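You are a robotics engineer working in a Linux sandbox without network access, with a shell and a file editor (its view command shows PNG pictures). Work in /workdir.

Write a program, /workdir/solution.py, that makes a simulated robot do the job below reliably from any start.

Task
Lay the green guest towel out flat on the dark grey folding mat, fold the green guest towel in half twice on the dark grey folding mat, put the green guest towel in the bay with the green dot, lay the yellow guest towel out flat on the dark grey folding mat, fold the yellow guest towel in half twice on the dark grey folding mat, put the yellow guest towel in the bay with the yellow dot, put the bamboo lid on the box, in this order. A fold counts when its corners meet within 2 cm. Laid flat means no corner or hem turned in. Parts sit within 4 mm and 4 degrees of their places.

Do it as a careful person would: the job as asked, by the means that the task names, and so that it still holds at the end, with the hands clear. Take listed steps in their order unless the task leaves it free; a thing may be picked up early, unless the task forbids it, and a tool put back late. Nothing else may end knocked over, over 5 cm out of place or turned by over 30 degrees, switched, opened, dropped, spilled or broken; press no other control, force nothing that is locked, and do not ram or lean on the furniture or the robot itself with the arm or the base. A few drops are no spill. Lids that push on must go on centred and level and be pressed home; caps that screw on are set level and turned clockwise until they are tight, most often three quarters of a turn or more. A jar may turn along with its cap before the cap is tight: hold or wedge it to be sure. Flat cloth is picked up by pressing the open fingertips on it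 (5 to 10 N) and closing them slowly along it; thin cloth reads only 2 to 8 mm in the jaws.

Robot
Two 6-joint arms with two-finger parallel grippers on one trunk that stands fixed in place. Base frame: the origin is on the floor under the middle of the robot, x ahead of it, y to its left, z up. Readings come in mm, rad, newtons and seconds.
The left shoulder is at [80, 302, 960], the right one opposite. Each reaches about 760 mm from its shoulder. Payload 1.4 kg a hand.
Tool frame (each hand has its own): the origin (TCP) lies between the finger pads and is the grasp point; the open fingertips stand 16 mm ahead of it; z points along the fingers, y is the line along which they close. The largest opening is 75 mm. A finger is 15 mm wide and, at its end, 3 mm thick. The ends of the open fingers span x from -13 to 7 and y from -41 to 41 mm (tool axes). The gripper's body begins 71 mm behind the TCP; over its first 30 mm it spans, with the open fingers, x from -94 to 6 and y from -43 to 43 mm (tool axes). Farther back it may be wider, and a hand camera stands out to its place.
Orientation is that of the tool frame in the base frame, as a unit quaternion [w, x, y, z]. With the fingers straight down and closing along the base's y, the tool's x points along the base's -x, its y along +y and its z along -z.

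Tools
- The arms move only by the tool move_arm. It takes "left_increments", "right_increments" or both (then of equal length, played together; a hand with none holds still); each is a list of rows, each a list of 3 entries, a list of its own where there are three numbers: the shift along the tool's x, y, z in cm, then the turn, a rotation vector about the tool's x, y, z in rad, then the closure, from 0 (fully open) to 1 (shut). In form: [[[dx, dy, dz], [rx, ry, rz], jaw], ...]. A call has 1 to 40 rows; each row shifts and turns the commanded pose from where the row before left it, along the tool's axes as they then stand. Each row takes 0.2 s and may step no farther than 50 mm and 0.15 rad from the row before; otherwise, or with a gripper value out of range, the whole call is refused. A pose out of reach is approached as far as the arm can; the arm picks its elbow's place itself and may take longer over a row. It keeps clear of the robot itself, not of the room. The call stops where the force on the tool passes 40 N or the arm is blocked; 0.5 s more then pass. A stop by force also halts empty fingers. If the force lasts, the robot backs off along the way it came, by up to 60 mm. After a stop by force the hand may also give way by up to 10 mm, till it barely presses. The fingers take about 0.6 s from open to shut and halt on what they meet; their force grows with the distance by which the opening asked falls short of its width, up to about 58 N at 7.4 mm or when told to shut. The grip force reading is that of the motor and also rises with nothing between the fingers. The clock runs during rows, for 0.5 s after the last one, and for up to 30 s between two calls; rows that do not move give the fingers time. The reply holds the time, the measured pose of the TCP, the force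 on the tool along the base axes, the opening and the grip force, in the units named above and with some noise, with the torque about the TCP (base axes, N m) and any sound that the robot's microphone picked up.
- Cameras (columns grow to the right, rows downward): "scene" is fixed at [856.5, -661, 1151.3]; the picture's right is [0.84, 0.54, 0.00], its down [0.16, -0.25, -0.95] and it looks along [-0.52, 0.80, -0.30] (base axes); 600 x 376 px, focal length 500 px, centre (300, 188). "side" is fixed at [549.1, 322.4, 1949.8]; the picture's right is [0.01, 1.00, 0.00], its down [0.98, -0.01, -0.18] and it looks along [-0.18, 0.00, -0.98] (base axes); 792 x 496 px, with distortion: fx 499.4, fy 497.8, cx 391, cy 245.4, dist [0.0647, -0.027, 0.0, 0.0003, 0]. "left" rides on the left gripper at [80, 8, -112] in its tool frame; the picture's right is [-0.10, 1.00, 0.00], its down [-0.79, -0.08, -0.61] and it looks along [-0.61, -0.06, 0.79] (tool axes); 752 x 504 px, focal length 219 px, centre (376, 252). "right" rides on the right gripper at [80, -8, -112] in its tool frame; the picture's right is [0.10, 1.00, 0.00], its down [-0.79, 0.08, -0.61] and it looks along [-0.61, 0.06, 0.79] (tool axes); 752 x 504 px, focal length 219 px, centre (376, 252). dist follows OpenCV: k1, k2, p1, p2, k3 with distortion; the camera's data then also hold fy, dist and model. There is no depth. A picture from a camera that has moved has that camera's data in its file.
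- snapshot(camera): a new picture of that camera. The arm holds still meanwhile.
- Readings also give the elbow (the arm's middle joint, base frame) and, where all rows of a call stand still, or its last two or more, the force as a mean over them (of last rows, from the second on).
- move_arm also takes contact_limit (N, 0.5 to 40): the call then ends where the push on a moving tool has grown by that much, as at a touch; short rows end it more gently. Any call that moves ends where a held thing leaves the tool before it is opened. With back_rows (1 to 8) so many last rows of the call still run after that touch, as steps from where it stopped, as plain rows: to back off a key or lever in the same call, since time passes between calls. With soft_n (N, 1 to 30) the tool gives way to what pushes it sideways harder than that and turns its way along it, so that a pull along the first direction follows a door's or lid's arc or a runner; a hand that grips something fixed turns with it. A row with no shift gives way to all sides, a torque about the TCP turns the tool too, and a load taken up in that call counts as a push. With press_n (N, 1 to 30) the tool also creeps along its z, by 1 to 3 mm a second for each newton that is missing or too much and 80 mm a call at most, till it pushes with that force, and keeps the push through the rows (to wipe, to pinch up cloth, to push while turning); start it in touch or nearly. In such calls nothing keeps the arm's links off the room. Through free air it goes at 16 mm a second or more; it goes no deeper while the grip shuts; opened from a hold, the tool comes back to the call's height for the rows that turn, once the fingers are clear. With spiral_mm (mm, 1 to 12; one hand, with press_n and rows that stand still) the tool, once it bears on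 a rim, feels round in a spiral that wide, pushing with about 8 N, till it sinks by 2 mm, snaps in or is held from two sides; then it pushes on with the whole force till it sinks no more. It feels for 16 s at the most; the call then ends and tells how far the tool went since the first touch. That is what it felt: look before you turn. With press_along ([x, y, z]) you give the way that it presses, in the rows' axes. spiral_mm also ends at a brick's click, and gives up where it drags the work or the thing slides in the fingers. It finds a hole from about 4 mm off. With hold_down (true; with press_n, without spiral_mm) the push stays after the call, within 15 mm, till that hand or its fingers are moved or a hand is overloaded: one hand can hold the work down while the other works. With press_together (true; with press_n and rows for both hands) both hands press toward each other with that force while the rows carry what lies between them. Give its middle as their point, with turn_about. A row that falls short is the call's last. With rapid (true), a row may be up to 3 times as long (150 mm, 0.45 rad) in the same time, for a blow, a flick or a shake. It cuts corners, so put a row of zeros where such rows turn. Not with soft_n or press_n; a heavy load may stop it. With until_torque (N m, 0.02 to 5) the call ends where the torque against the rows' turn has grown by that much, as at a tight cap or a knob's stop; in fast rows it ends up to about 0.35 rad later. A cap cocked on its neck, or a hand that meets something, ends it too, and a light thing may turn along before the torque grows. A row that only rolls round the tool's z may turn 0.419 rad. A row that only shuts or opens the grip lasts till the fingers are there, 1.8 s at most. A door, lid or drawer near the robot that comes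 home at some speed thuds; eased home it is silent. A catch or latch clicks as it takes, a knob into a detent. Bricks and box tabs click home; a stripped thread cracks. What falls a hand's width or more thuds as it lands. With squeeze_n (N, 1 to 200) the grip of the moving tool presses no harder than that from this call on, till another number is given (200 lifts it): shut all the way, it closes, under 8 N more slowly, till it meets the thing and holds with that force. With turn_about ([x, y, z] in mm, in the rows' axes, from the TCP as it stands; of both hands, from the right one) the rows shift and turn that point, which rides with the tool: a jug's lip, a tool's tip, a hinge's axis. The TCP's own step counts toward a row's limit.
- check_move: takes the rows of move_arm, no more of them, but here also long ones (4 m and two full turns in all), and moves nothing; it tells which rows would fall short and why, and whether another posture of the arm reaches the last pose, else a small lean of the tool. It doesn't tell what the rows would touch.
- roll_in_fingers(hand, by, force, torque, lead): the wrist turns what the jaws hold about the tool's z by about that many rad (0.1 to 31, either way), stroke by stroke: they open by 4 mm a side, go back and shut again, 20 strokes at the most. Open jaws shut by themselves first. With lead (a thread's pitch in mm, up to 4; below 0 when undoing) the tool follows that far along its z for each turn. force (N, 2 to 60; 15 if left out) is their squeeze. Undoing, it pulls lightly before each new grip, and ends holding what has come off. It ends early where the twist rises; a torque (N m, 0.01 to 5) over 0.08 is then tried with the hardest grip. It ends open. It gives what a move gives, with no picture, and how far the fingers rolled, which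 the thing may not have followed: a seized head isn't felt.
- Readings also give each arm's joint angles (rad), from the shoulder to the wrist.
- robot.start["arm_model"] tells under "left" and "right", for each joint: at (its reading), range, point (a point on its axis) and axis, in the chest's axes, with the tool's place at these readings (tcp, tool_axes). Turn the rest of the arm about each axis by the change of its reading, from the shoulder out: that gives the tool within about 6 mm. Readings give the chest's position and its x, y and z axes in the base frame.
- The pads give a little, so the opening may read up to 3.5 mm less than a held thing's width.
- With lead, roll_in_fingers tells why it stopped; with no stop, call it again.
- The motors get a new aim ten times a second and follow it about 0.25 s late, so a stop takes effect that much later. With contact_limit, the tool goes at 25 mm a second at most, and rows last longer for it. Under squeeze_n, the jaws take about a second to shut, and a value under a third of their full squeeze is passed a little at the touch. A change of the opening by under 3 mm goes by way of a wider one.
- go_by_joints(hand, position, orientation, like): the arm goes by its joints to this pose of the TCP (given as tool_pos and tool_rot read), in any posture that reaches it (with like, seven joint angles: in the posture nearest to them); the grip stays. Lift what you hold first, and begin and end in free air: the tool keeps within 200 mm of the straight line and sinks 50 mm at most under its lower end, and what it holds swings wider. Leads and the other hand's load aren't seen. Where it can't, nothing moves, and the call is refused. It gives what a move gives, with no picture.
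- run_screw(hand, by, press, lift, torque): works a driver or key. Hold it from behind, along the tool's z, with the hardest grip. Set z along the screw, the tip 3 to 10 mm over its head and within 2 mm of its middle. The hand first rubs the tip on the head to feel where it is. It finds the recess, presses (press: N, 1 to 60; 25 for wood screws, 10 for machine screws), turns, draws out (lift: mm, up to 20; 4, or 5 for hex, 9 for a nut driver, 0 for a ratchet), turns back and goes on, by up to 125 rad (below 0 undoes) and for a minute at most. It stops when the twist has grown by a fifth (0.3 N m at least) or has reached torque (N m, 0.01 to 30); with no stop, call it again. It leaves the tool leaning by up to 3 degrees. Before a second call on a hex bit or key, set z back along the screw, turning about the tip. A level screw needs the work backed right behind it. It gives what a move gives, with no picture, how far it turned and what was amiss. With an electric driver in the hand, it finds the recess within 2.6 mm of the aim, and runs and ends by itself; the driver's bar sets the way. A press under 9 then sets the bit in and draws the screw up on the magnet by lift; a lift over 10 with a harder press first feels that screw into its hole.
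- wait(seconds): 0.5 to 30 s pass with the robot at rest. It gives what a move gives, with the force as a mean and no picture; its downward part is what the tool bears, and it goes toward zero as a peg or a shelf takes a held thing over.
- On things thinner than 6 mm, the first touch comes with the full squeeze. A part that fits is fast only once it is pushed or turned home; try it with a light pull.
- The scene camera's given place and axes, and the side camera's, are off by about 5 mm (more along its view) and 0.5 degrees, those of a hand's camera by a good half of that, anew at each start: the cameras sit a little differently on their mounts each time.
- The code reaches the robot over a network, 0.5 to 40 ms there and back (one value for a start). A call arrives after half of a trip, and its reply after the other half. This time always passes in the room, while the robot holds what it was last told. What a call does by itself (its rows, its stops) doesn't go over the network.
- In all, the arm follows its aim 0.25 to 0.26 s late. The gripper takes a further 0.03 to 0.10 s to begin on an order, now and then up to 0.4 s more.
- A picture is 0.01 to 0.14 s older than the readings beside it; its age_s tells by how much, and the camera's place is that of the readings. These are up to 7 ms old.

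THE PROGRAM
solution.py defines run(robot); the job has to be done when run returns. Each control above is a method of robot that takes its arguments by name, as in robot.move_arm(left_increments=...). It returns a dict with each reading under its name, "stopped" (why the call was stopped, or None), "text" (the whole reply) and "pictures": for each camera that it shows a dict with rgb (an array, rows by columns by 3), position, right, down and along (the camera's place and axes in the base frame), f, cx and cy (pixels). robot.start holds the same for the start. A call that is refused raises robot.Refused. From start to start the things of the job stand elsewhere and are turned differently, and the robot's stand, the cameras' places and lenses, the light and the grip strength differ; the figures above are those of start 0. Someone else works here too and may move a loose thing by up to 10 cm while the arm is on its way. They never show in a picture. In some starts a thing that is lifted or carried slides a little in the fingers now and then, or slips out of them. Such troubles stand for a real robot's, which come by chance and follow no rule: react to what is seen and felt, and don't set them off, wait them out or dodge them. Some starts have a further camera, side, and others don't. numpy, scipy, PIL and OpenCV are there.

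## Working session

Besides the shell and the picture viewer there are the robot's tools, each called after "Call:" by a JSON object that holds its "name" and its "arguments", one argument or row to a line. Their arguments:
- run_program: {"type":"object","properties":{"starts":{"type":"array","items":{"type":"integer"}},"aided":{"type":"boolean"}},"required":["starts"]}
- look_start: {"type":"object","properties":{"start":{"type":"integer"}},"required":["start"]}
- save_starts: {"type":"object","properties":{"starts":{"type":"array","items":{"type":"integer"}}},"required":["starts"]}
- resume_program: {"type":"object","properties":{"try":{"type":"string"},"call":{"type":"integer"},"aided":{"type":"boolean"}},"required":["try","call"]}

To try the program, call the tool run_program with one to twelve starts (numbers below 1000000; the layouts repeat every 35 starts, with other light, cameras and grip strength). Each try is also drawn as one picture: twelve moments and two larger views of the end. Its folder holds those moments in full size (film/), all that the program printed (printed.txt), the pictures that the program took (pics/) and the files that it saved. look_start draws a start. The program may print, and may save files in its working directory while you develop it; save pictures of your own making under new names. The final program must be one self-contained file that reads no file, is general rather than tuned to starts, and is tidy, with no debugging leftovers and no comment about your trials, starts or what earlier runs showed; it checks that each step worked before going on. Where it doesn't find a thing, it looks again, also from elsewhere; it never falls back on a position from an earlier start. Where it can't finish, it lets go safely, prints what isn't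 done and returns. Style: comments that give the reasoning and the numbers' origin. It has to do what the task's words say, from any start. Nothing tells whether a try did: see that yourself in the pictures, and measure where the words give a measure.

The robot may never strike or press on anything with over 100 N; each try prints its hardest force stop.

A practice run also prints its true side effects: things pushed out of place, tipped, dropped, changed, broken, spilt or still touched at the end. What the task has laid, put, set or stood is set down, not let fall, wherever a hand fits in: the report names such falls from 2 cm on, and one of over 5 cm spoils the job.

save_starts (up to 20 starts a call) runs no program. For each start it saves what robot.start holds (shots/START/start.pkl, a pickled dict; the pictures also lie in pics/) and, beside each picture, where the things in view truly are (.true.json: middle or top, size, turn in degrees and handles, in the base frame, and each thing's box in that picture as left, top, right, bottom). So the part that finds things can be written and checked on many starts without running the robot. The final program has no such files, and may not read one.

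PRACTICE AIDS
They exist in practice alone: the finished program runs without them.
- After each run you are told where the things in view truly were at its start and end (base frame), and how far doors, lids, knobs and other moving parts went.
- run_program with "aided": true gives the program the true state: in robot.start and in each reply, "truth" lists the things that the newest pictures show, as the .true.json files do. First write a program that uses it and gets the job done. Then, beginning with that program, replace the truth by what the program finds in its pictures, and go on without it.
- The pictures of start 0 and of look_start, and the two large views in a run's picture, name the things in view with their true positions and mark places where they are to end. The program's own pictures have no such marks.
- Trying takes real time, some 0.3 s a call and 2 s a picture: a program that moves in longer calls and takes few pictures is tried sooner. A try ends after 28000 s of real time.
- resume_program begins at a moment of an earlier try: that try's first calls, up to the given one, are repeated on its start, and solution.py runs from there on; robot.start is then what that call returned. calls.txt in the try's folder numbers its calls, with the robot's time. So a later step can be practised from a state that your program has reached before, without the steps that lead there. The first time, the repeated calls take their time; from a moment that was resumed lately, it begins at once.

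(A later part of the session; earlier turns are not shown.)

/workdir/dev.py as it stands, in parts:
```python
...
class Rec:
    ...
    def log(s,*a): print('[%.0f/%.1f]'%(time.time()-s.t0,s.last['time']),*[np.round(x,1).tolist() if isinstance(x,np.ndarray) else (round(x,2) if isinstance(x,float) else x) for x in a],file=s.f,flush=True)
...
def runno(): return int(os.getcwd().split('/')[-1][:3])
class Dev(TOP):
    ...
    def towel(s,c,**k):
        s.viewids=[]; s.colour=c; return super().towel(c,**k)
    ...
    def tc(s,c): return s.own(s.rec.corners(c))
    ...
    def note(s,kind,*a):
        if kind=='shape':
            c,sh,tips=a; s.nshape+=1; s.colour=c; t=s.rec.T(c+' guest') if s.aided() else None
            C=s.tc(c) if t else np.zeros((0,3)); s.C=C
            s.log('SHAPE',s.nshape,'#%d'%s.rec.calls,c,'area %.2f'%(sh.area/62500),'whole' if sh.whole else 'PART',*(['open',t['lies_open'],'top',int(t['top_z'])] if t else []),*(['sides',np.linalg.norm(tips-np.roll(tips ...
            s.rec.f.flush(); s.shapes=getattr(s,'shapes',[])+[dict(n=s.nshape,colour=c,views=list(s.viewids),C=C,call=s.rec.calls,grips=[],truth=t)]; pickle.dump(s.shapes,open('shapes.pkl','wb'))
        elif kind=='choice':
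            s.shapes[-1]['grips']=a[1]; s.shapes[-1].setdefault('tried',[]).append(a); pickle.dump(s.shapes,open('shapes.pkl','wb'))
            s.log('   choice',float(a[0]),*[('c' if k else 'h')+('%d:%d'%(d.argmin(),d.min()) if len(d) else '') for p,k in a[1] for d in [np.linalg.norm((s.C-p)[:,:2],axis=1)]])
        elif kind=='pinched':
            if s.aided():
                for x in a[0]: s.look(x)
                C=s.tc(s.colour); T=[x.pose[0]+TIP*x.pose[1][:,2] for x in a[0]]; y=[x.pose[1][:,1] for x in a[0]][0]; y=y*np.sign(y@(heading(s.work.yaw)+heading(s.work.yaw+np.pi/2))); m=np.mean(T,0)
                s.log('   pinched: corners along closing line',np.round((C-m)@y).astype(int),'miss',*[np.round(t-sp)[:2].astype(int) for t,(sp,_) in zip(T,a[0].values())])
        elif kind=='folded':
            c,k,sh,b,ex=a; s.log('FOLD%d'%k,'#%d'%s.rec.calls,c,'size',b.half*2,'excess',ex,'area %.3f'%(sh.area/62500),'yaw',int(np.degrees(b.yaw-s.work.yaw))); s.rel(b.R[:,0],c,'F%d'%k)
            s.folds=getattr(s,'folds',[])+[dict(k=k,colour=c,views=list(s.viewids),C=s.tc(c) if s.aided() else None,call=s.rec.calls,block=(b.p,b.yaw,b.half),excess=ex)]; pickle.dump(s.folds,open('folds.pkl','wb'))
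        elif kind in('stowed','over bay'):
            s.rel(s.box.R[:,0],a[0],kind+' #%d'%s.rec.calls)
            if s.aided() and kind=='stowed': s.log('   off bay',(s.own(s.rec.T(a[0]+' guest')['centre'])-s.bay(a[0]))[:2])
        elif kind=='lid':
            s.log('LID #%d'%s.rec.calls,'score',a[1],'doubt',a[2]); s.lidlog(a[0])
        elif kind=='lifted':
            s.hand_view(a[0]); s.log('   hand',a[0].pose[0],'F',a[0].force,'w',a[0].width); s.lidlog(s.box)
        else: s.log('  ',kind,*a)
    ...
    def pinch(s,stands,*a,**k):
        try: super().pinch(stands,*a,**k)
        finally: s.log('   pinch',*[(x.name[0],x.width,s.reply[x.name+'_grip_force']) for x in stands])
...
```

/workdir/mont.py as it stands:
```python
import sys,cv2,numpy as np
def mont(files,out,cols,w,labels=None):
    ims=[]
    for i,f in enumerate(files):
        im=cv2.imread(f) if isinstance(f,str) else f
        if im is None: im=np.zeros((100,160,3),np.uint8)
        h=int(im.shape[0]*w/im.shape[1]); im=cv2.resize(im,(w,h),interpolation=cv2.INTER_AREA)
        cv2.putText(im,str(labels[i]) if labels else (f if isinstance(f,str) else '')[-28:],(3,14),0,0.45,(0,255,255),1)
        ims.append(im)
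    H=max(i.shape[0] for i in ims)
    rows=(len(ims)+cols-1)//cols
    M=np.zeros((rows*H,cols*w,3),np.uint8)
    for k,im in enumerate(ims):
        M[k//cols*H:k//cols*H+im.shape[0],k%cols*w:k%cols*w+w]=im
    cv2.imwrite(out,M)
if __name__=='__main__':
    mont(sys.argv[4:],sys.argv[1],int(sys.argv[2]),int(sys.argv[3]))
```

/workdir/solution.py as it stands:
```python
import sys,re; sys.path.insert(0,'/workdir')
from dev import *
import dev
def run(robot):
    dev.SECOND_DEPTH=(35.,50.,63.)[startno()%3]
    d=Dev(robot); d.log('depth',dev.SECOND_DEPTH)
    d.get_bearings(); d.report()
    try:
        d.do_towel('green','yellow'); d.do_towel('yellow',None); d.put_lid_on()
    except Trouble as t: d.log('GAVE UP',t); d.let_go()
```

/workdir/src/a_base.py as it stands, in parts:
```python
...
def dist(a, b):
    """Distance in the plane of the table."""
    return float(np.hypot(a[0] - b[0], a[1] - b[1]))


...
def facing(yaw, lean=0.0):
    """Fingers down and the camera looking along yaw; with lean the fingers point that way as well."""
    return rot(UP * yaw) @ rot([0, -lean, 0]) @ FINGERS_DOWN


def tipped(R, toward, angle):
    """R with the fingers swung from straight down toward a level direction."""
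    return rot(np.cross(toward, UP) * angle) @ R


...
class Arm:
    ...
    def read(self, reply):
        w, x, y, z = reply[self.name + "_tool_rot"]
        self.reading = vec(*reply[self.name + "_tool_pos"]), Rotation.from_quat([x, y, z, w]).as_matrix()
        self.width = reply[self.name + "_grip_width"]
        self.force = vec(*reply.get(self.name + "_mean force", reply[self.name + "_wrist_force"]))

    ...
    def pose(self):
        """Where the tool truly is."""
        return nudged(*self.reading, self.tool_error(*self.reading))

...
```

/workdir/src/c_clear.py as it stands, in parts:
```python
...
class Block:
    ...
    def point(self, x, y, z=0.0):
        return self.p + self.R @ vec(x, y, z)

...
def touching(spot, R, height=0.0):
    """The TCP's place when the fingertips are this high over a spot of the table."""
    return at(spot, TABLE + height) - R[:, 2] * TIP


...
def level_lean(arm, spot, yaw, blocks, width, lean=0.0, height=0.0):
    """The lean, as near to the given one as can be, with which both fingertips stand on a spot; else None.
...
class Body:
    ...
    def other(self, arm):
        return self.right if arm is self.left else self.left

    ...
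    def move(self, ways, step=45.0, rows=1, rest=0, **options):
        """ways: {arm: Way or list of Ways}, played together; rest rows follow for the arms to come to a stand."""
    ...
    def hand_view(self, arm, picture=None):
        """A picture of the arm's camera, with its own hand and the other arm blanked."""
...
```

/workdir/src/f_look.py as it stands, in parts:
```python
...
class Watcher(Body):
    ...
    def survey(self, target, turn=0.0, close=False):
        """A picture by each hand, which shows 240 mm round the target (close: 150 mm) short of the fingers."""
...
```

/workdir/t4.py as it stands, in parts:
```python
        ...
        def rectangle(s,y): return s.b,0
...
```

```bash
cd /workdir; cat > f2.py <<'E'
"""fold-2 results, corners named by layer: f2.py RUN"""
import sys,glob,re,ast,numpy as np
rows=[]
for f in sorted(glob.glob('runs/'+sys.argv[1]+'*/log.txt')):
    t=open(f).read(); F1=None; pin=None; tag=''
    for l in t.split('\n'):
        A=[np.array(ast.literal_eval(x)) for x in re.findall(r'\[-?\d+(?:, -?\d+){3}\]',l)]
        if '] depth' in l or '] variant' in l: tag=l.split('] ')[1]
        if ' F1 n' in l: F1=A
        if 'pinched:' in l: pin=A[0]
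        if '   pinch (' in l: hand=l.split("'")[1]
        if ' F2 n' in l and F1:
            s=1 if hand=='l' else -1
            n1,e1,z1=F1; front=[k for k in range(4) if e1[k]*s>0]; rear=[k for k in range(4) if e1[k]*s<0]
            front.sort(key=lambda k:-z1[k]); rear.sort(key=lambda k:z1[k]); o=front+rear
            n,e,z=A
            print(f[5:].split('/')[0].replace('_start','/'),tag,hand,'F1 n',n1[o],'e',(e1*s)[o],'| pin',abs(pin[o]),'| F2 e',(e*s)[o],'n',n[o],'z',z[o],l.split(' xy ')[1].split()[0])
            rows.append(np.r_[(e*s)[o],n[o],z[o]])
print('order: lower-outer, lower-inner, upper-inner, upper-outer'); print(np.mean(rows,0).round(),np.std(rows,0).round())
E
python3 f2.py 031; grep -l press_n runs/*/solution.py | tr '\n' ' '
```

```text
031/1 depth 50.0 l F1 n [ 4 -2 -5  3] e [ 127  129 -127 -129] | pin [102 102  91  85] | F2 e [ 14  -2 -14   2] n [ 10  -3 -14   7] z [ 3  3 17 15] 37
031/11 depth 63.0 l F1 n [ 4 -4 -4  3] e [ 129  130 -129 -129] | pin [102 104 103 103] | F2 e [ 20  -5 -13  -1] n [  9  -5 -11   7] z [ 3  3 11 14] 38
031/11 depth 63.0 l F1 n [-3  5  1 -3] e [ 131  126 -132 -125] | pin [ 90  87 115 108] | F2 e [ 22  10 -26  -6] n [ 13  13 -16 -10] z [ 3 14  3 18] 56
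031/14 depth 63.0 l F1 n [ 0 -1  2 -1] e [ 127  131 -128 -130] | pin [105 113 105 107] | F2 e [ 21  -9 -12   0] n [ 9  0 -6 -2] z [ 3  3  8 18] 36
031/14 depth 63.0 l F1 n [-2  5 -1 -3] e [ 130  127 -131 -127] | pin [106 102 106 102] | F2 e [ 19  -7 -12   1] n [ 7  0 -3 -4] z [ 3  5 11 22] 33
031/15 depth 35.0 l F1 n [ 3  1 -4  1] e [ 129  129 -129 -128] | pin [ 97  98 102  96] | F2 e [ 17   3 -18  -2] n [ 10   4 -17   4] z [ 3  3 15 21] 44
031/15 depth 35.0 l F1 n [ 2 -5  2  2] e [ 127  130 -127 -130] | pin [ 95 103  94  97] | F2 e [13 -5 -9  0] n [  4   6 -10   0] z [ 3  3 13 19] 26
031/19 depth 50.0 l F1 n [ 13   8 -15  -7] e [ 127  130 -128 -129] | pin [ 80  85 103 102] | F2 e [ 25   6 -23  -8] n [ 11   4 -19   5] z [6 4 3 3] 56
031/19 depth 50.0 l F1 n [ 3  0  5 -9] e [ 125  131 -125 -131] | pin [ 92 101 100 106] | F2 e [ 27  -6 -15  -7] n [11 -3 -5 -3] z [ 3  3  5 15] 44
031/2 depth 63.0 l F1 n [ 6 -4 -4  2] e [ 127  130 -127 -131] | pin [102 105 103 107] | F2 e [ 16  -5 -10  -1] n [ 6 -8 -8 11] z [ 3  3 16 22] 30
031/20 depth 63.0 l F1 n [-9  6  5 -3] e [ 131  126 -133 -124] | pin [103 102 103  94] | F2 e [13 -7 -9  4] n [-1  0  2 -1] z [ 3  8 15 22] 22
031/20 depth 63.0 l F1 n [ 0  1  4 -5] e [ 128  129 -128 -130] | pin [ 96 105 105 107] | F2 e [ 17  -6 -10   0] n [ 5 -4 -1  0] z [ 3  3 12 20] 28
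031/24 depth 35.0 l F1 n [ 9 -2 -2 -6] e [ 126  131 -126 -132] | pin [ 94 101  81  87] | F2 e [ 3 -8  0  5] n [ 0  3 -4  1] z [ 3  5 15 18] 13
031/24 depth 35.0 l F1 n [-1  0  0  0] e [ 128  129 -127 -129] | pin [ 88  92 101 102] | F2 e [ 19  -4 -11  -5] n [ 0  0 -1  1] z [ 3  4  9 15] 30
031/3 depth 35.0 l F1 n [ 4  1 -2 -3] e [ 127  128 -127 -129] | pin [ 92  93 103 100] | F2 e [ 18   5 -28   4] n [ 11   2 -23   9] z [ 3  3  4 25] 57
031/5 depth 63.0 l F1 n [ 0 -1  2 -1] e [ 128  129 -130 -128] | pin [102 102 107 105] | F2 e [ 24 -11 -12  -2] n [ 6 -4  0 -2] z [ 3  3 10 18] 37
031/7 depth 50.0 l F1 n [ 2  1 -4  1] e [ 131  128 -130 -128] | pin [100  98 105  95] | F2 e [ 19   2 -19  -1] n [ 12   1 -14   2] z [ 3  3  5 17] 46
031/7 depth 50.0 l F1 n [-2  4  3 -4] e [ 129  129 -130 -128] | pin [103 101 101  98] | F2 e [ 23  -7 -13  -2] n [12 -2 -3 -7] z [ 4  3  7 17] 40
031/9 depth 35.0 l F1 n [ 0  1  0 -1] e [ 128  129 -129 -128] | pin [ 83  89 101 101] | F2 e [14 -7 -7 -1] n [10 -4 -5 -2] z [ 8  6 12 20] 25
order: lower-outer, lower-inner, upper-inner, upper-outer
[ 18.  -3. -14.  -1.   8.   0.  -8.   1.   3.   4.  10.  18.] [5. 6. 7. 3. 4. 5. 7. 5. 1. 3. 4. 4.]
runs/004_start2/solution.py 
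```

```bash
cd /workdir; python3 top.py 031_start1 2 4 2; grep -h 'FOLD' runs/031_start1*/log.txt | cut -c1-100
```

```text
[323/110.2] FOLD1 #68 green size [128.1, 254.2] excess 5.15 area 0.527 yaw 0
[398/136.1] FOLD2 #83 green size [133.2, 126.5] excess 5.67 area 0.271 yaw 2
[590/191.1] FOLD1 #124 green size [127.5, 255.5] excess 2.46 area 0.528 yaw -1
[656/211.4] FOLD2 #138 green size [134.3, 127.6] excess 7.45 area 0.276 yaw 3
[1307/447.2] FOLD1 #282 yellow size [127.0, 255.3] excess 4.15 area 0.526 yaw 1
[1381/471.2] FOLD2 #300 yellow size [138.3, 134.4] excess 9.16 area 0.298 yaw -6
[998/291.1] FOLD1 #183 green size [131.5, 254.9] excess 5.86 area 0.544 yaw 0
[1065/312.9] FOLD2 #198 green size [138.7, 131.7] excess 4.22 area 0.294 yaw -3
[2313/680.8] FOLD1 #431 yellow size [127.6, 254.3] excess 5.43 area 0.526 yaw 1
[2370/704.4] FOLD2 #449 yellow size [134.2, 129.2] excess 7.93 area 0.279 yaw -2
[299/100.9] FOLD1 #66 green size [127.2, 253.5] excess 2.47 area 0.522 yaw 0
[369/125.1] FOLD2 #84 green size [134.4, 130.0] excess 5.83 area 0.281 yaw 10
[1020/306.9] FOLD1 #195 yellow size [128.2, 253.9] excess 5.29 area 0.528 yaw -2
[1085/326.7] FOLD2 #209 yellow size [131.3, 129.2] excess 5.7 area 0.271 yaw 14
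[550/170.9] FOLD1 #116 green size [125.3, 243.0] excess 17.92 area 0.521 yaw 4
[627/195.5] FOLD2 #134 green size [137.0, 136.3] excess 7.09 area 0.296 yaw 7
[1237/372.5] FOLD1 #248 yellow size [127.7, 253.9] excess 5.69 area 0.524 yaw 3
[1292/393.6] FOLD2 #263 yellow size [134.5, 126.6] excess 7.43 area 0.275 yaw 0
```

View /workdir/view/a.png

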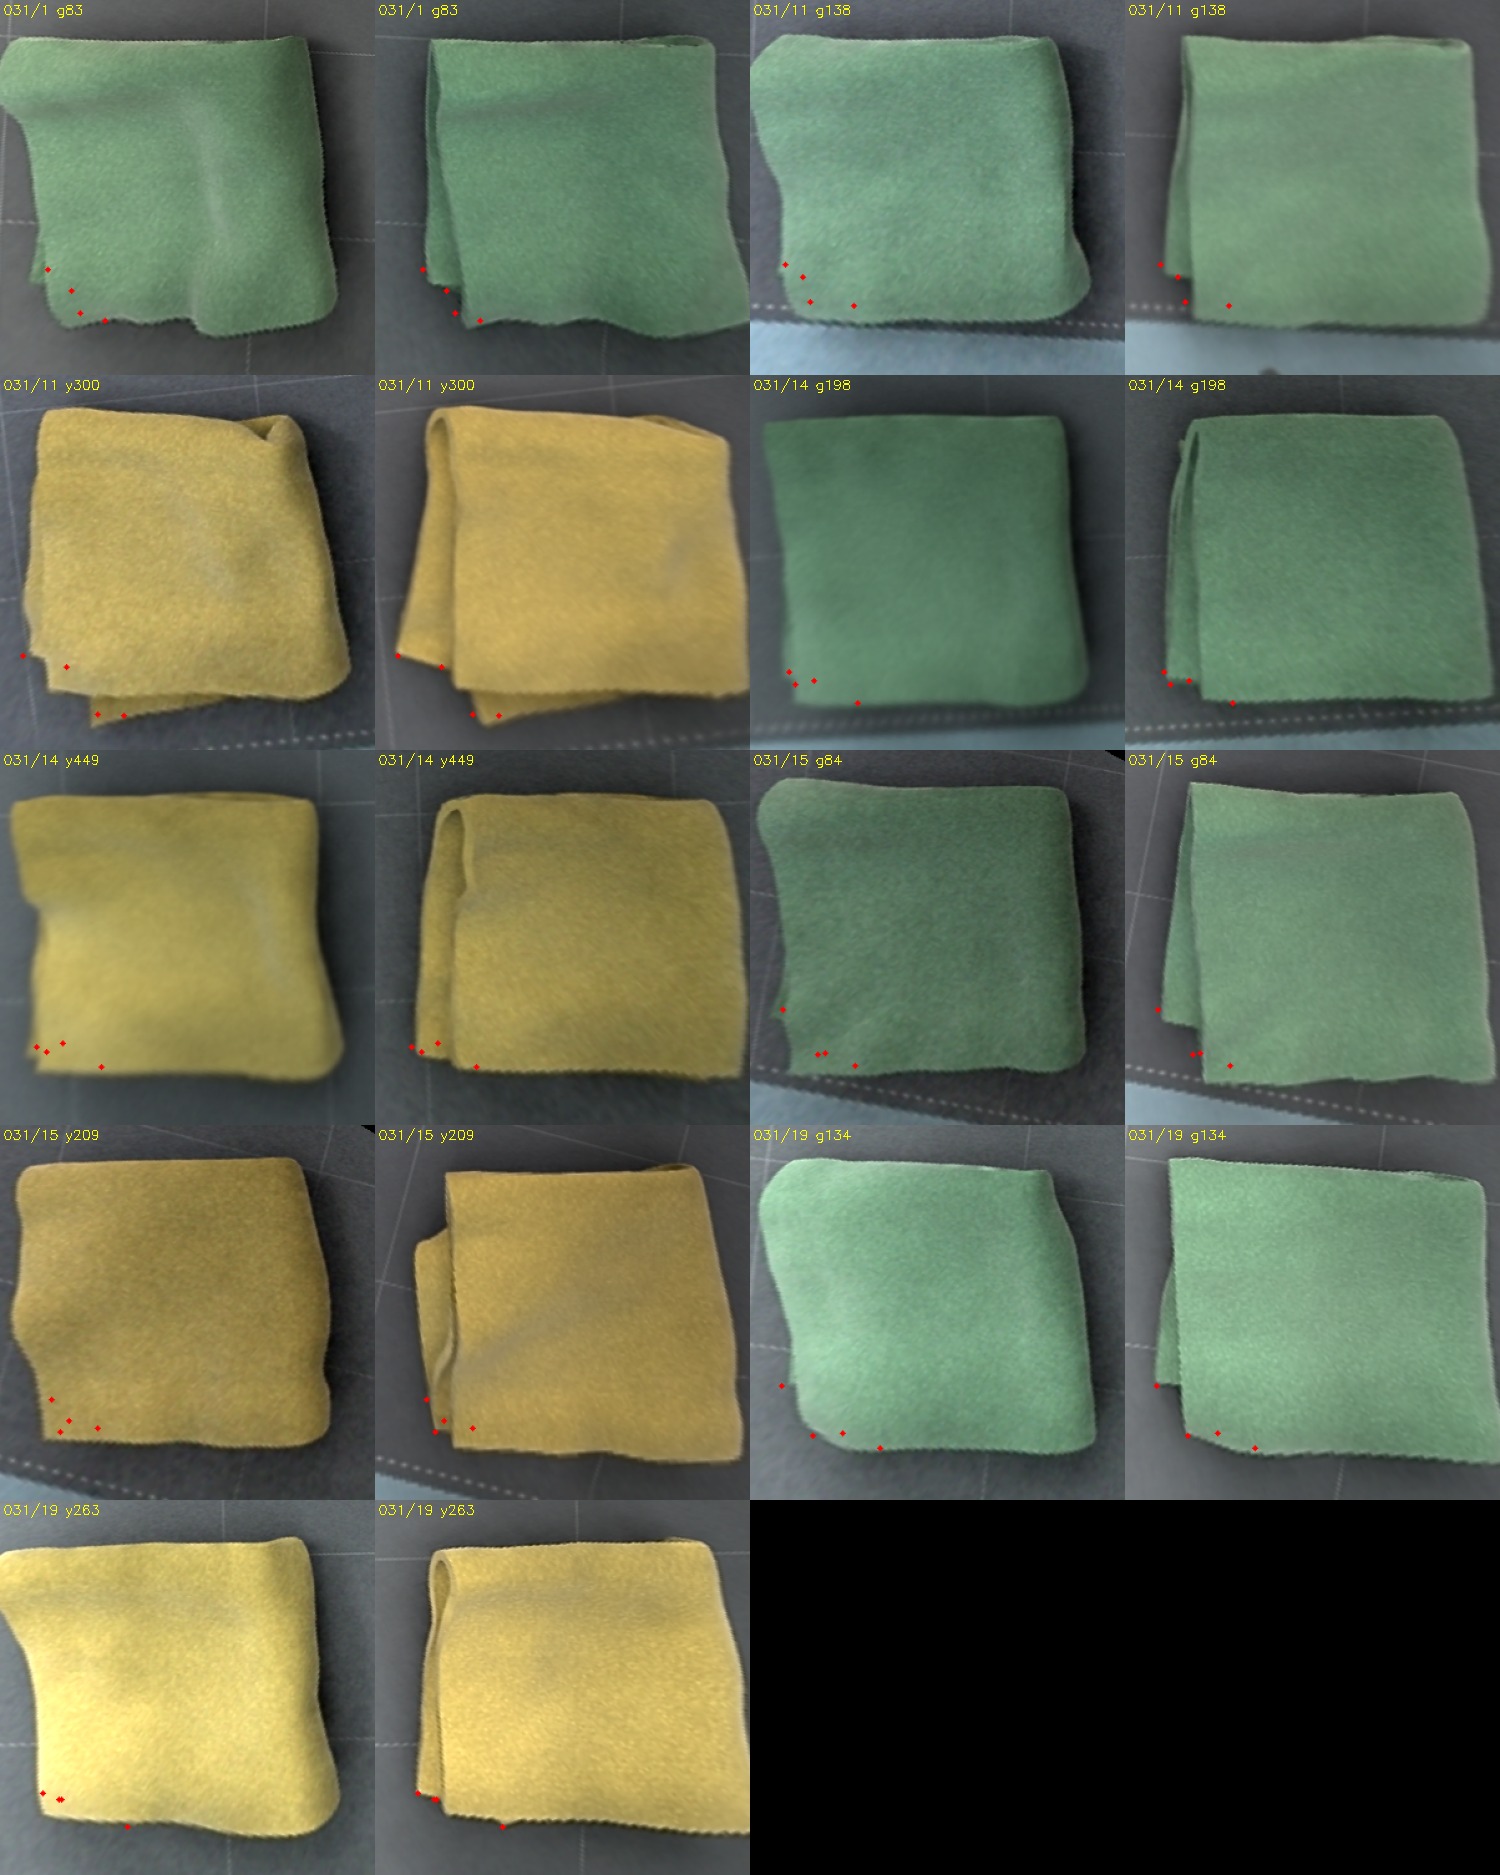

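```bash
cd /workdir; cat > ex2.py <<'E'
"""fold-2 experiments from a state after fold 1"""
from dev import *
class Ex(Dev):
    def begin(s,colour):
        s.colour=colour
        shape=s.towel(colour,close=True); s.strip=shape.rectangle(s.work.yaw)[0]
        s.N=s.strip.R[:,0]; s.E=s.strip.R[:,1]
        C=s.tc(colour); e=(C-C.mean(0))@s.E
        front=sorted([k for k in range(4) if e[k]>0],key=lambda k:-C[k,2]); rear=sorted([k for k in range(4) if e[k]<0],key=lambda k:C[k,2])
        s.order=front+rear; s.stage('strip',s.left,False); return s.strip
    def stage(s,tag,arm,shot=True,other=False):
        s.rec.tag=tag
        if shot: s.hand_view(arm)
        if other: s.hand_view(s.other(arm))
        C=s.tc(s.colour)[s.order]; tip=arm.pose[0]+TIP*arm.pose[1][:,2]; D=C-tip; M=C-C.mean(0)
        s.log(tag.ljust(7),'tip',np.round([(tip-s.strip.p)@s.E,(tip-s.strip.p)@s.N,tip[2]-740]).astype(int),'w',arm.width,'e',np.round(D@s.E).astype(int),'n',np.round(D@s.N).astype(int),'z',C[:,2].astype(int)-740,'xy',round(max(dist(a,b) for a in C for b in C)))
    def crest(s,depth=35,bias=-3,width=65,push=8,path=FOLD_PATH,opening=35,trace=True,lift=125):
        arm=s.left; strip=s.strip; spot=strip.point(strip.half[0]-depth,-bias); way=s.E
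        R=facing(strip.yaw,level_lean(arm,spot,strip.yaw,s.blocks,width))
        s.pinch({arm:(spot,R)},width,True,3,push); s.stage('pinched',arm)
        crest=spot+60*way
        ways=[Way(touching(spot,R,lift),R)]+[Way(touching(crest-short*way,T,h),T) for short,h,roll in path for T in [tipped(R,-way,roll)]]
        if trace:
            for k,w in enumerate(ways): s.move({arm:w},step=25); s.stage('p%d'%k,arm)
        else: s.move({arm:ways},step=25); s.stage('laid',arm)
        s.move({arm:Way(width=opening)},rest=1); s.stage('open',arm)
        s.move({arm:[Way(p:=arm.goal[0]-35*arm.goal[1][:,2]),Way(p+50*UP)]},step=30); s.stage('out',arm)
    def classic(s,depth=40,inset=34,width=58,roll=1.1,over=0,opening=40):
        arm=s.left; strip=s.strip; way=s.E
        spot=strip.point(strip.half[0]-depth,-strip.half[1]+inset)
        R=facing(strip.yaw,level_lean(arm,spot,strip.yaw,s.blocks,width))
        s.pinch({arm:(spot,R)},width,True,3,8); s.stage('pinched',arm)
        end=strip.point(strip.half[0]-depth,strip.half[1]-inset-width/2+over)
        for k,(t,h,r) in enumerate(((0.12,55,0.2),(0.35,80,0.6),(0.6,80,0.9),(0.85,55,roll),(1,30,roll))):
            T=tipped(R,-way,r); s.move({arm:Way(touching(spot+(end-spot)*t,T,h),T)},step=25); s.stage('p%d'%k,arm)
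        s.move({arm:Way(width=opening)},rest=1); s.stage('open',arm)
        s.move({arm:[Way(p:=arm.goal[0]+45*way+12*UP),Way(p+60*UP)]},step=20); s.stage('out',arm)
E
cat > solution.py <<'E'
import sys; sys.path.insert(0,'/workdir')
from ex2 import *
def run(robot):
    d=Ex(robot,('031_start15',66)); d.begin('green')
    k=runno()-32
    if k==0: d.crest()
    if k==1: d.classic()
E
```

```text
(no output)
```

Call:
{"name": "resume_program", "arguments": {
  "try": "031_start15",
  "call": 66,
  "aided": true
}}

```text
start 15: the program ran to its end; ended at 127 s after 33 calls; force stops 0; side effects: none; picture: runs/032_start15/film.png
truly, at the start (base frame, mm): green guest towel middle [417.0, 90.0, 757.0], its own corners [[418.0, 142.0, 743.0], [342.0, 99.0, 743.0], [415.0, -33.0, 748.0], [541.0, 163.0, 771.0]], 44% lying open; dark grey folding mat top [365.0, -45.0, 740.0], turned -90.0 degrees; bay with the green dot top [285.0, 315.0, 746.0], turned -90.0 degrees; yellow guest towel middle [327.0, -171.0, 755.0], its own corners [[372.0, -160.0, 743.0], [284.0, -226.0, 743.0], [316.0, -111.0, 749.0], [436.0, -76.0, 743.0]], 44% lying open; bay with the yellow dot top [455.0, 315.0, 746.0], turned -90.0 degrees; bamboo lid middle [379.0, -382.0, 758.0], turned -89.0 degrees; bamboo towel box middle [370.0, 315.0, 767.0], turned -90.0 degrees
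truly, at the end (base frame, mm): green guest towel middle [446.0, 52.0, 754.0], its own corners [[508.0, 7.0, 743.0], [504.0, -21.0, 748.0], [522.0, -2.0, 756.0], [515.0, 25.0, 743.0]], 29% lying open; dark grey folding mat top [365.0, -45.0, 740.0], turned -90.0 degrees; bay with the green dot top [285.0, 315.0, 746.0], turned -90.0 degrees; yellow guest towel middle [303.0, -244.0, 761.0], its own corners [[341.0, -202.0, 743.0], [377.0, -223.0, 747.0], [377.0, -201.0, 749.0], [172.0, -206.0, 761.0]], 26% lying open; bay with the yellow dot top [455.0, 315.0, 746.0], turned -90.0 degrees; bamboo lid middle [379.0, -382.0, 758.0], turned -89.0 degrees; bamboo towel box middle [370.0, 315.0, 767.0], turned -90.0 degrees
```

Call:
{"name": "resume_program", "arguments": {
  "try": "031_start15",
  "call": 66,
  "aided": true
}}

```text
start 15: the program crashed; ended at 119 s after 23 calls; force stops 0; side effects: towel green is still touched; picture: runs/033_start15/film.png
truly, at the start (base frame, mm): green guest towel middle [417.0, 90.0, 757.0], its own corners [[418.0, 142.0, 743.0], [342.0, 99.0, 743.0], [415.0, -33.0, 748.0], [541.0, 163.0, 771.0]], 44% lying open; dark grey folding mat top [365.0, -45.0, 740.0], turned -90.0 degrees; bay with the green dot top [285.0, 315.0, 746.0], turned -90.0 degrees; yellow guest towel middle [327.0, -171.0, 755.0], its own corners [[372.0, -160.0, 743.0], [284.0, -226.0, 743.0], [316.0, -111.0, 749.0], [436.0, -76.0, 743.0]], 44% lying open; bay with the yellow dot top [455.0, 315.0, 746.0], turned -90.0 degrees; bamboo lid middle [379.0, -382.0, 758.0], turned -89.0 degrees; bamboo towel box middle [370.0, 315.0, 767.0], turned -90.0 degrees
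truly, at the end (base frame, mm): green guest towel middle [440.0, 80.0, 756.0], its own corners [[497.0, 141.0, 746.0], [500.0, 72.0, 774.0], [505.0, 95.0, 787.0], [499.0, 141.0, 752.0]], 23% lying open; dark grey folding mat top [365.0, -45.0, 740.0], turned -90.0 degrees; bay with the green dot top [285.0, 315.0, 746.0], turned -90.0 degrees; yellow guest towel middle [303.0, -244.0, 761.0], its own corners [[341.0, -202.0, 743.0], [377.0, -223.0, 747.0], [377.0, -201.0, 749.0], [172.0, -206.0, 761.0]], 26% lying open; bay with the yellow dot top [455.0, 315.0, 746.0], turned -90.0 degrees; bamboo lid middle [379.0, -382.0, 758.0], turned -89.0 degrees; bamboo towel box middle [370.0, 315.0, 767.0], turned -90.0 degrees
Traceback (most recent call last):
  File "solution.py", line 7, in run
    if k==1: d.classic()
             ~~~~~~~~~^^
  File "/workdir/ex2.py", line 37, in classic
    s.move({arm:[Way(p:=arm.goal[0]+45*way+12*UP),Way(p+60*UP)]},step=20); s.stage('out',arm)
    ~~~~~~^^^^^^^^^^^^^^^^^^^^^^^^^^^^^^^^^^^^^^^^^^^^^^^^^^^^^^^^^^^^^^^
  File "src", line 582, in move
    paths = self.plan(ways, step, rows)
  File "src", line 573, in plan
    raise Trouble(f"the {arm.name} hand would hit something")
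dev.Trouble: the left hand would hit something
```

```bash
cd /workdir; cat runs/032*/log.txt runs/033*/log.txt | cut -c1-200
```

```text
[5/102.0] strip   tip [116, 8, 143] w 74.8 e [11, 11, -246, -246] n [48, 46, 40, 45] z [13, 7, 5, 11] xy 257
[51/115.3]    pinch ('l', 8.8, 55.0)
[52/115.3] pinched tip [4, 26, 10] w 8.8 e [86, 87, -104, -100] n [46, 44, 40, 45] z [14, 7, 7, 12] xy 191
[62/116.8] p0      tip [3, 29, 119] w 8.8 e [40, 18, -12, -6] n [46, 42, 40, 53] z [43, 31, 7, 27] xy 52
[75/118.6] p1      tip [-140, 34, 129] w 8.8 e [22, -1, -34, -25] n [57, 56, 53, 70] z [52, 48, 30, 56] xy 56
[82/119.6] p2      tip [-110, 31, 104] w 8.8 e [14, 3, -34, -17] n [46, 40, 42, 52] z [20, 14, 5, 18] xy 48
[90/120.8] p3      tip [-58, 29, 80] w 8.8 e [-19, -42, -72, -51] n [46, 41, 43, 55] z [3, 3, 5, 5] xy 53
[99/121.9] p4      tip [-9, 29, 49] w 8.8 e [-52, -71, -102, -83] n [47, 41, 40, 56] z [3, 3, 7, 11] xy 50
[109/123.0] p5      tip [29, 30, 26] w 8.8 e [-62, -81, -111, -91] n [50, 44, 41, 58] z [3, 3, 8, 13] xy 50
[116/124.0] p6      tip [63, 29, 16] w 8.8 e [-67, -85, -113, -93] n [50, 43, 40, 57] z [3, 3, 8, 17] xy 47
[122/125.2] open    tip [64, 29, 16] w 35.0 e [-70, -88, -116, -97] n [49, 42, 38, 56] z [3, 3, 8, 16] xy 47
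[128/126.5] out     tip [90, 27, 85] w 35.0 e [-96, -114, -142, -123] n [52, 45, 41, 59] z [3, 3, 8, 16] xy 47
[3/102.0] strip   tip [116, 7, 143] w 74.8 e [11, 11, -246, -246] n [49, 47, 42, 47] z [13, 7, 5, 11] xy 257
[37/112.6]    pinch ('l', 8.8, 49.7)
[39/112.6] pinched tip [-92, 23, 13] w 8.8 e [194, 194, -19, -15] n [43, 41, 26, 32] z [13, 7, 3, 11] xy 214
[46/113.6] p0      tip [-67, 20, 47] w 8.8 e [169, 169, -18, -13] n [45, 43, 24, 33] z [13, 7, 30, 45] xy 188
[55/114.7] p1      tip [-32, 21, 69] w 8.8 e [134, 134, -20, -13] n [44, 42, 26, 33] z [13, 7, 52, 74] xy 154
[65/116.0] p2      tip [5, 24, 73] w 8.5 e [96, 96, -24, -11] n [42, 40, 26, 33] z [13, 7, 61, 82] xy 121
[73/117.0] p3      tip [43, 26, 50] w 8.5 e [60, 60, -24, -8] n [39, 37, 29, 35] z [13, 7, 42, 63] xy 85
[80/117.9] p4      tip [64, 25, 28] w 8.5 e [45, 44, -26, -10] n [38, 36, 28, 34] z [13, 7, 30, 41] xy 72
[88/119.1] open    tip [65, 26, 28] w 39.4 e [46, 46, -23, 0] n [37, 35, 38, 43] z [12, 6, 34, 47] xy 69
```

```bash
cd /workdir; python3 - <<'E'
import glob,cv2
from mont import mont
fs=[f for r in('032','033') for f in sorted(glob.glob(f'runs/{r}*/s0*.png')) if any(k in f for k in('pinched','p0','p2','p4','p6','open','out'))]
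mont([cv2.convertScaleAbs(cv2.imread(f)[60:400,156:596],alpha=1.4) for f in fs],'view/a.png',4,380,[f[5:8]+f.split('/')[-1][4:-4] for f in fs])
E
```

```text
(no output)
```

View /workdir/view/a.png

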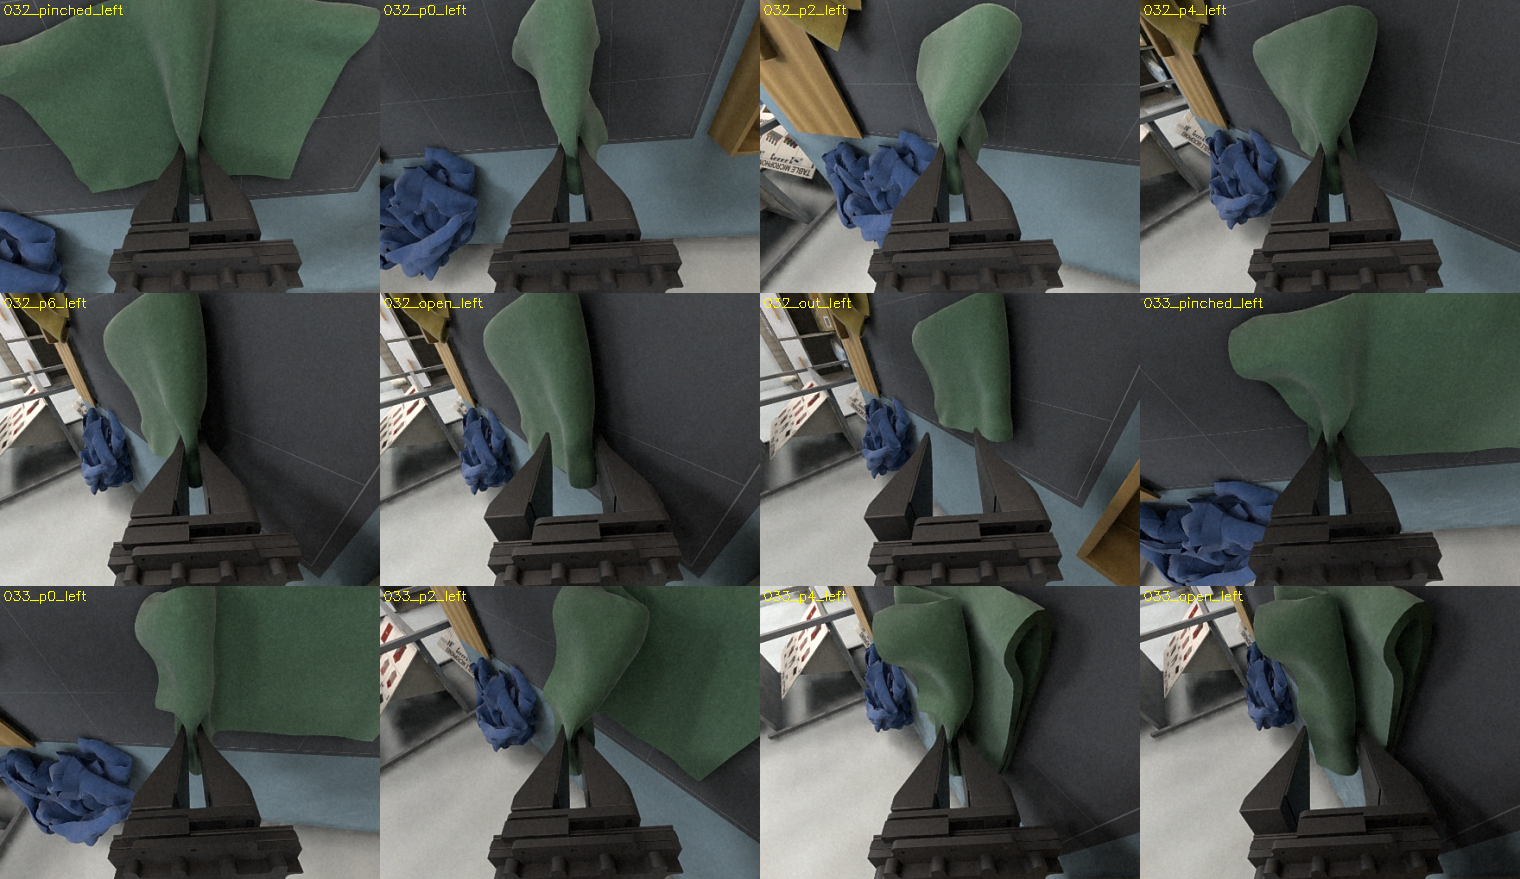

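```bash
cd /workdir; python3 - <<'E'
s=open('ex2.py').read()
i=s.index('    def classic')
s=s[:i]+'''    def classic(s,depth=35,inset=30,width=56,roll=1.0,over=0,opening=40,last=30,push=8):
        arm=s.left; strip=s.strip; way=s.E; s.blocks=[]
        spot=strip.point(strip.half[0]-depth,-strip.half[1]+inset)
        R=facing(strip.yaw,level_lean(arm,spot,strip.yaw,s.blocks,width))
        s.pinch({arm:(spot,R)},width,True,3,push); s.stage('pinched',arm)
        C=s.tc(s.colour)[s.order]; low=(C[0]-strip.p)@way
        end=strip.point(strip.half[0]-depth,low-inset-width/2+4+over)
        s.move({arm:[Way(touching(spot+(end-spot)*t,T,h),T) for t,h,r in((0.12,55,0.2),(0.35,80,0.55),(0.6,80,0.85),(0.85,55,1),(1,last,1)) for T in [tipped(R,-way,r*roll)]]},step=20); s.stage('laid',arm)
        s.move({arm:Way(width=opening)},rest=1); s.stage('open',arm)
        s.move({arm:Way(arm.goal[0]+30*way+15*UP,tipped(R,-way,roll*0.7))},step=10); s.stage('out1',arm)
        s.move({arm:[Way(p:=arm.goal[0]+35*way+20*UP,tipped(R,-way,roll*0.4)),Way(p+40*UP,R)]},step=12,rest=2); s.stage('out2',arm)
        s.rec.tag='end'; s.survey(s.strip.point(0,50),close=True); s.stage('end',arm,False)
'''
open('ex2.py','w').write(s)
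E
cat > solution.py <<'E'
import sys; sys.path.insert(0,'/workdir')
from ex2 import *
def run(robot):
    d=Ex(robot,('031_start15',66)); d.begin('green')
    k=runno()-34
    if k==0: d.classic()
    if k==1: d.classic(inset=18,roll=0.7)
    if k==2: d.crest(depth=12,bias=9,trace=False)
E
```

```text
(no output)
```

Call:
{"name": "resume_program", "arguments": {
  "try": "031_start15",
  "call": 66,
  "aided": true
}}

```text
start 15: the program ran to its end; ended at 126 s after 26 calls; force stops 0; side effects: none; picture: runs/034_start15/film.png
truly, at the start (base frame, mm): green guest towel middle [417.0, 90.0, 757.0], its own corners [[418.0, 142.0, 743.0], [342.0, 99.0, 743.0], [415.0, -33.0, 748.0], [541.0, 163.0, 771.0]], 44% lying open; dark grey folding mat top [365.0, -45.0, 740.0], turned -90.0 degrees; bay with the green dot top [285.0, 315.0, 746.0], turned -90.0 degrees; yellow guest towel middle [327.0, -171.0, 755.0], its own corners [[372.0, -160.0, 743.0], [284.0, -226.0, 743.0], [316.0, -111.0, 749.0], [436.0, -76.0, 743.0]], 44% lying open; bay with the yellow dot top [455.0, 315.0, 746.0], turned -90.0 degrees; bamboo lid middle [379.0, -382.0, 758.0], turned -89.0 degrees; bamboo towel box middle [370.0, 315.0, 767.0], turned -90.0 degrees
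truly, at the end (base frame, mm): green guest towel middle [442.0, 71.0, 757.0], its own corners [[502.0, 134.0, 745.0], [502.0, 72.0, 775.0], [504.0, 97.0, 784.0], [504.0, 134.0, 751.0]], 24% lying open; dark grey folding mat top [365.0, -45.0, 740.0], turned -90.0 degrees; bay with the green dot top [285.0, 315.0, 746.0], turned -90.0 degrees; yellow guest towel middle [303.0, -244.0, 761.0], its own corners [[341.0, -202.0, 743.0], [377.0, -223.0, 747.0], [377.0, -201.0, 749.0], [172.0, -206.0, 761.0]], 26% lying open; bay with the yellow dot top [455.0, 315.0, 746.0], turned -90.0 degrees; bamboo lid middle [379.0, -382.0, 758.0], turned -89.0 degrees; bamboo towel box middle [370.0, 315.0, 767.0], turned -90.0 degrees; blue t-shirt middle [677.0, -278.0, 780.0], its own corners (two of the hem, then the upper outer ends) [[688.0, -275.0, 789.0], [644.0, -416.0, 781.0], [689.0, -306.0, 840.0], [536.0, -181.0, 743.0]], the middle of its top edge [581.0, -266.0, 768.0], 15% lying open; red t-shirt middle [380.0, 578.0, 770.0], its own corners (two of the hem, then the upper outer ends) [[333.0, 743.0, 750.0], [397.0, 658.0, 810.0], [508.0, 621.0, 751.0], [281.0, 671.0, 782.0]], the middle of its top edge [443.0, 428.0, 752.0], 19% lying open
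```

Call:
{"name": "resume_program", "arguments": {
  "try": "031_start15",
  "call": 66,
  "aided": true
}}

```text
start 15: the program ran to its end; ended at 126 s after 26 calls; force stops 0; side effects: none; picture: runs/035_start15/film.png
truly, at the start (base frame, mm): green guest towel middle [417.0, 90.0, 757.0], its own corners [[418.0, 142.0, 743.0], [342.0, 99.0, 743.0], [415.0, -33.0, 748.0], [541.0, 163.0, 771.0]], 44% lying open; dark grey folding mat top [365.0, -45.0, 740.0], turned -90.0 degrees; bay with the green dot top [285.0, 315.0, 746.0], turned -90.0 degrees; yellow guest towel middle [327.0, -171.0, 755.0], its own corners [[372.0, -160.0, 743.0], [284.0, -226.0, 743.0], [316.0, -111.0, 749.0], [436.0, -76.0, 743.0]], 44% lying open; bay with the yellow dot top [455.0, 315.0, 746.0], turned -90.0 degrees; bamboo lid middle [379.0, -382.0, 758.0], turned -89.0 degrees; bamboo towel box middle [370.0, 315.0, 767.0], turned -90.0 degrees
truly, at the end (base frame, mm): green guest towel middle [438.0, 88.0, 753.0], its own corners [[499.0, 138.0, 743.0], [498.0, 148.0, 760.0], [497.0, 161.0, 757.0], [501.0, 138.0, 749.0]], 27% lying open; dark grey folding mat top [365.0, -45.0, 740.0], turned -90.0 degrees; bay with the green dot top [285.0, 315.0, 746.0], turned -90.0 degrees; yellow guest towel middle [303.0, -244.0, 761.0], its own corners [[341.0, -202.0, 743.0], [377.0, -223.0, 747.0], [377.0, -201.0, 749.0], [172.0, -206.0, 761.0]], 26% lying open; bay with the yellow dot top [455.0, 315.0, 746.0], turned -90.0 degrees; bamboo lid middle [379.0, -382.0, 758.0], turned -89.0 degrees; bamboo towel box middle [370.0, 315.0, 767.0], turned -90.0 degrees; blue t-shirt middle [677.0, -278.0, 780.0], its own corners (two of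 the hem, then the upper outer ends) [[688.0, -275.0, 789.0], [644.0, -416.0, 781.0], [689.0, -306.0, 840.0], [536.0, -181.0, 743.0]], the middle of its top edge [581.0, -266.0, 768.0], 15% lying open; red t-shirt middle [380.0, 578.0, 770.0], its own corners (two of the hem, then the upper outer ends) [[333.0, 743.0, 750.0], [397.0, 658.0, 810.0], [508.0, 621.0, 751.0], [281.0, 671.0, 782.0]], the middle of its top edge [443.0, 428.0, 752.0], 19% lying open
```

Call:
{"name": "resume_program", "arguments": {
  "try": "031_start15",
  "call": 66,
  "aided": true
}}

```text
start 15: the program ran to its end; ended at 123 s after 21 calls; force stops 0; side effects: none; picture: runs/036_start15/film.png
truly, at the start (base frame, mm): green guest towel middle [417.0, 90.0, 757.0], its own corners [[418.0, 142.0, 743.0], [342.0, 99.0, 743.0], [415.0, -33.0, 748.0], [541.0, 163.0, 771.0]], 44% lying open; dark grey folding mat top [365.0, -45.0, 740.0], turned -90.0 degrees; bay with the green dot top [285.0, 315.0, 746.0], turned -90.0 degrees; yellow guest towel middle [327.0, -171.0, 755.0], its own corners [[372.0, -160.0, 743.0], [284.0, -226.0, 743.0], [316.0, -111.0, 749.0], [436.0, -76.0, 743.0]], 44% lying open; bay with the yellow dot top [455.0, 315.0, 746.0], turned -90.0 degrees; bamboo lid middle [379.0, -382.0, 758.0], turned -89.0 degrees; bamboo towel box middle [370.0, 315.0, 767.0], turned -90.0 degrees
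truly, at the end (base frame, mm): green guest towel middle [462.0, 32.0, 755.0], its own corners [[535.0, -10.0, 745.0], [527.0, -15.0, 760.0], [542.0, 5.0, 760.0], [535.0, 0.0, 743.0]], 26% lying open; dark grey folding mat top [365.0, -45.0, 740.0], turned -90.0 degrees; bay with the green dot top [285.0, 315.0, 746.0], turned -90.0 degrees; yellow guest towel middle [303.0, -244.0, 761.0], its own corners [[341.0, -202.0, 743.0], [377.0, -223.0, 747.0], [377.0, -201.0, 749.0], [172.0, -206.0, 761.0]], 26% lying open; bay with the yellow dot top [455.0, 315.0, 746.0], turned -90.0 degrees; bamboo lid middle [379.0, -382.0, 758.0], turned -89.0 degrees; bamboo towel box middle [370.0, 315.0, 767.0], turned -90.0 degrees
```

```bash
cd /workdir; cat runs/03[456]*/log.txt | cut -c1-200; python3 - <<'E'
import glob,cv2
from mont import mont
fs=[f for r in('034','035') for f in sorted(glob.glob(f'runs/{r}*/s0*.png')) if any(k in f for k in('pinched','laid','open','out','end_right'))]
mont([cv2.convertScaleAbs(cv2.imread(f)[20:360,156:596],alpha=1.4) for f in fs],'view/a.png',6,260,[f[5:8]+f.split('/')[-1][4:-4] for f in fs])
E
```

```text
[4/102.0] strip   tip [116, 8, 143] w 74.8 e [12, 12, -246, -245] n [48, 46, 41, 46] z [13, 7, 5, 11] xy 257
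[53/114.9]    pinch ('l', 8.2, 47.6)
[54/114.9] pinched tip [-94, 26, 11] w 8.2 e [194, 194, -20, -14] n [42, 40, 22, 27] z [13, 7, 4, 10] xy 215
[80/118.2] laid    tip [47, 29, 27] w 7.8 e [52, 52, -24, -10] n [39, 37, 20, 29] z [13, 7, 36, 34] xy 79
[87/119.4] open    tip [47, 29, 29] w 39.8 e [52, 53, -31, -20] n [39, 37, 24, 33] z [13, 7, 33, 41] xy 85
[96/120.7] out1    tip [80, 29, 37] w 39.8 e [23, 23, -38, -14] n [39, 37, 37, 39] z [11, 5, 35, 44] xy 61
[103/123.3] out2    tip [128, 29, 96] w 39.8 e [-24, -24, -86, -61] n [38, 36, 37, 38] z [11, 5, 35, 44] xy 62
[110/125.9] end     tip [166, -3, 139] w 74.8 e [-63, -63, -125, -100] n [71, 69, 69, 71] z [11, 5, 35, 44] xy 62
[5/102.0] strip   tip [116, 8, 143] w 74.8 e [12, 12, -246, -245] n [48, 46, 41, 46] z [13, 7, 5, 11] xy 257
[49/115.2]    pinch ('l', 8.5, 48.1)
[50/115.2] pinched tip [-98, 28, 9] w 8.5 e [211, 211, -7, 0] n [33, 31, 21, 28] z [13, 7, 3, 19] xy 217
[69/118.5] laid    tip [71, 31, 29] w 8.5 e [35, 35, -13, 7] n [34, 32, 20, 29] z [13, 7, 33, 41] xy 50
[74/119.7] open    tip [71, 29, 29] w 40.5 e [35, 35, 35, 43] n [35, 33, 29, 29] z [13, 7, 49, 52] xy 10
[82/121.1] out1    tip [103, 28, 39] w 40.5 e [4, 4, 11, 20] n [37, 35, 32, 30] z [11, 5, 34, 36] xy 17
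[90/123.7] out2    tip [148, 28, 96] w 40.5 e [-41, -41, -31, -18] n [36, 34, 33, 32] z [9, 3, 20, 17] xy 23
[96/126.2] end     tip [166, -4, 139] w 75.1 e [-59, -59, -49, -36] n [68, 66, 65, 64] z [9, 3, 20, 17] xy 23
[4/102.0] strip   tip [116, 7, 143] w 74.8 e [11, 11, -246, -246] n [49, 47, 42, 47] z [13, 7, 5, 11] xy 257
[48/114.9]    pinch ('l', 8.8, 32.5)
[49/114.9] pinched tip [-9, 49, 13] w 8.8 e [94, 94, -92, -87] n [36, 34, 21, 28] z [13, 7, 6, 11] xy 187
[80/120.3] laid    tip [50, 54, 20] w 8.8 e [-79, -89, -94, -72] n [44, 45, 37, 51] z [3, 5, 20, 21] xy 26
[87/121.5] open    tip [49, 53, 19] w 34.7 e [-80, -90, -95, -74] n [46, 46, 38, 53] z [3, 5, 20, 20] xy 26
[92/122.8] out     tip [77, 46, 85] w 34.7 e [-107, -117, -122, -102] n [53, 53, 45, 60] z [3, 5, 20, 20] xy 25
```

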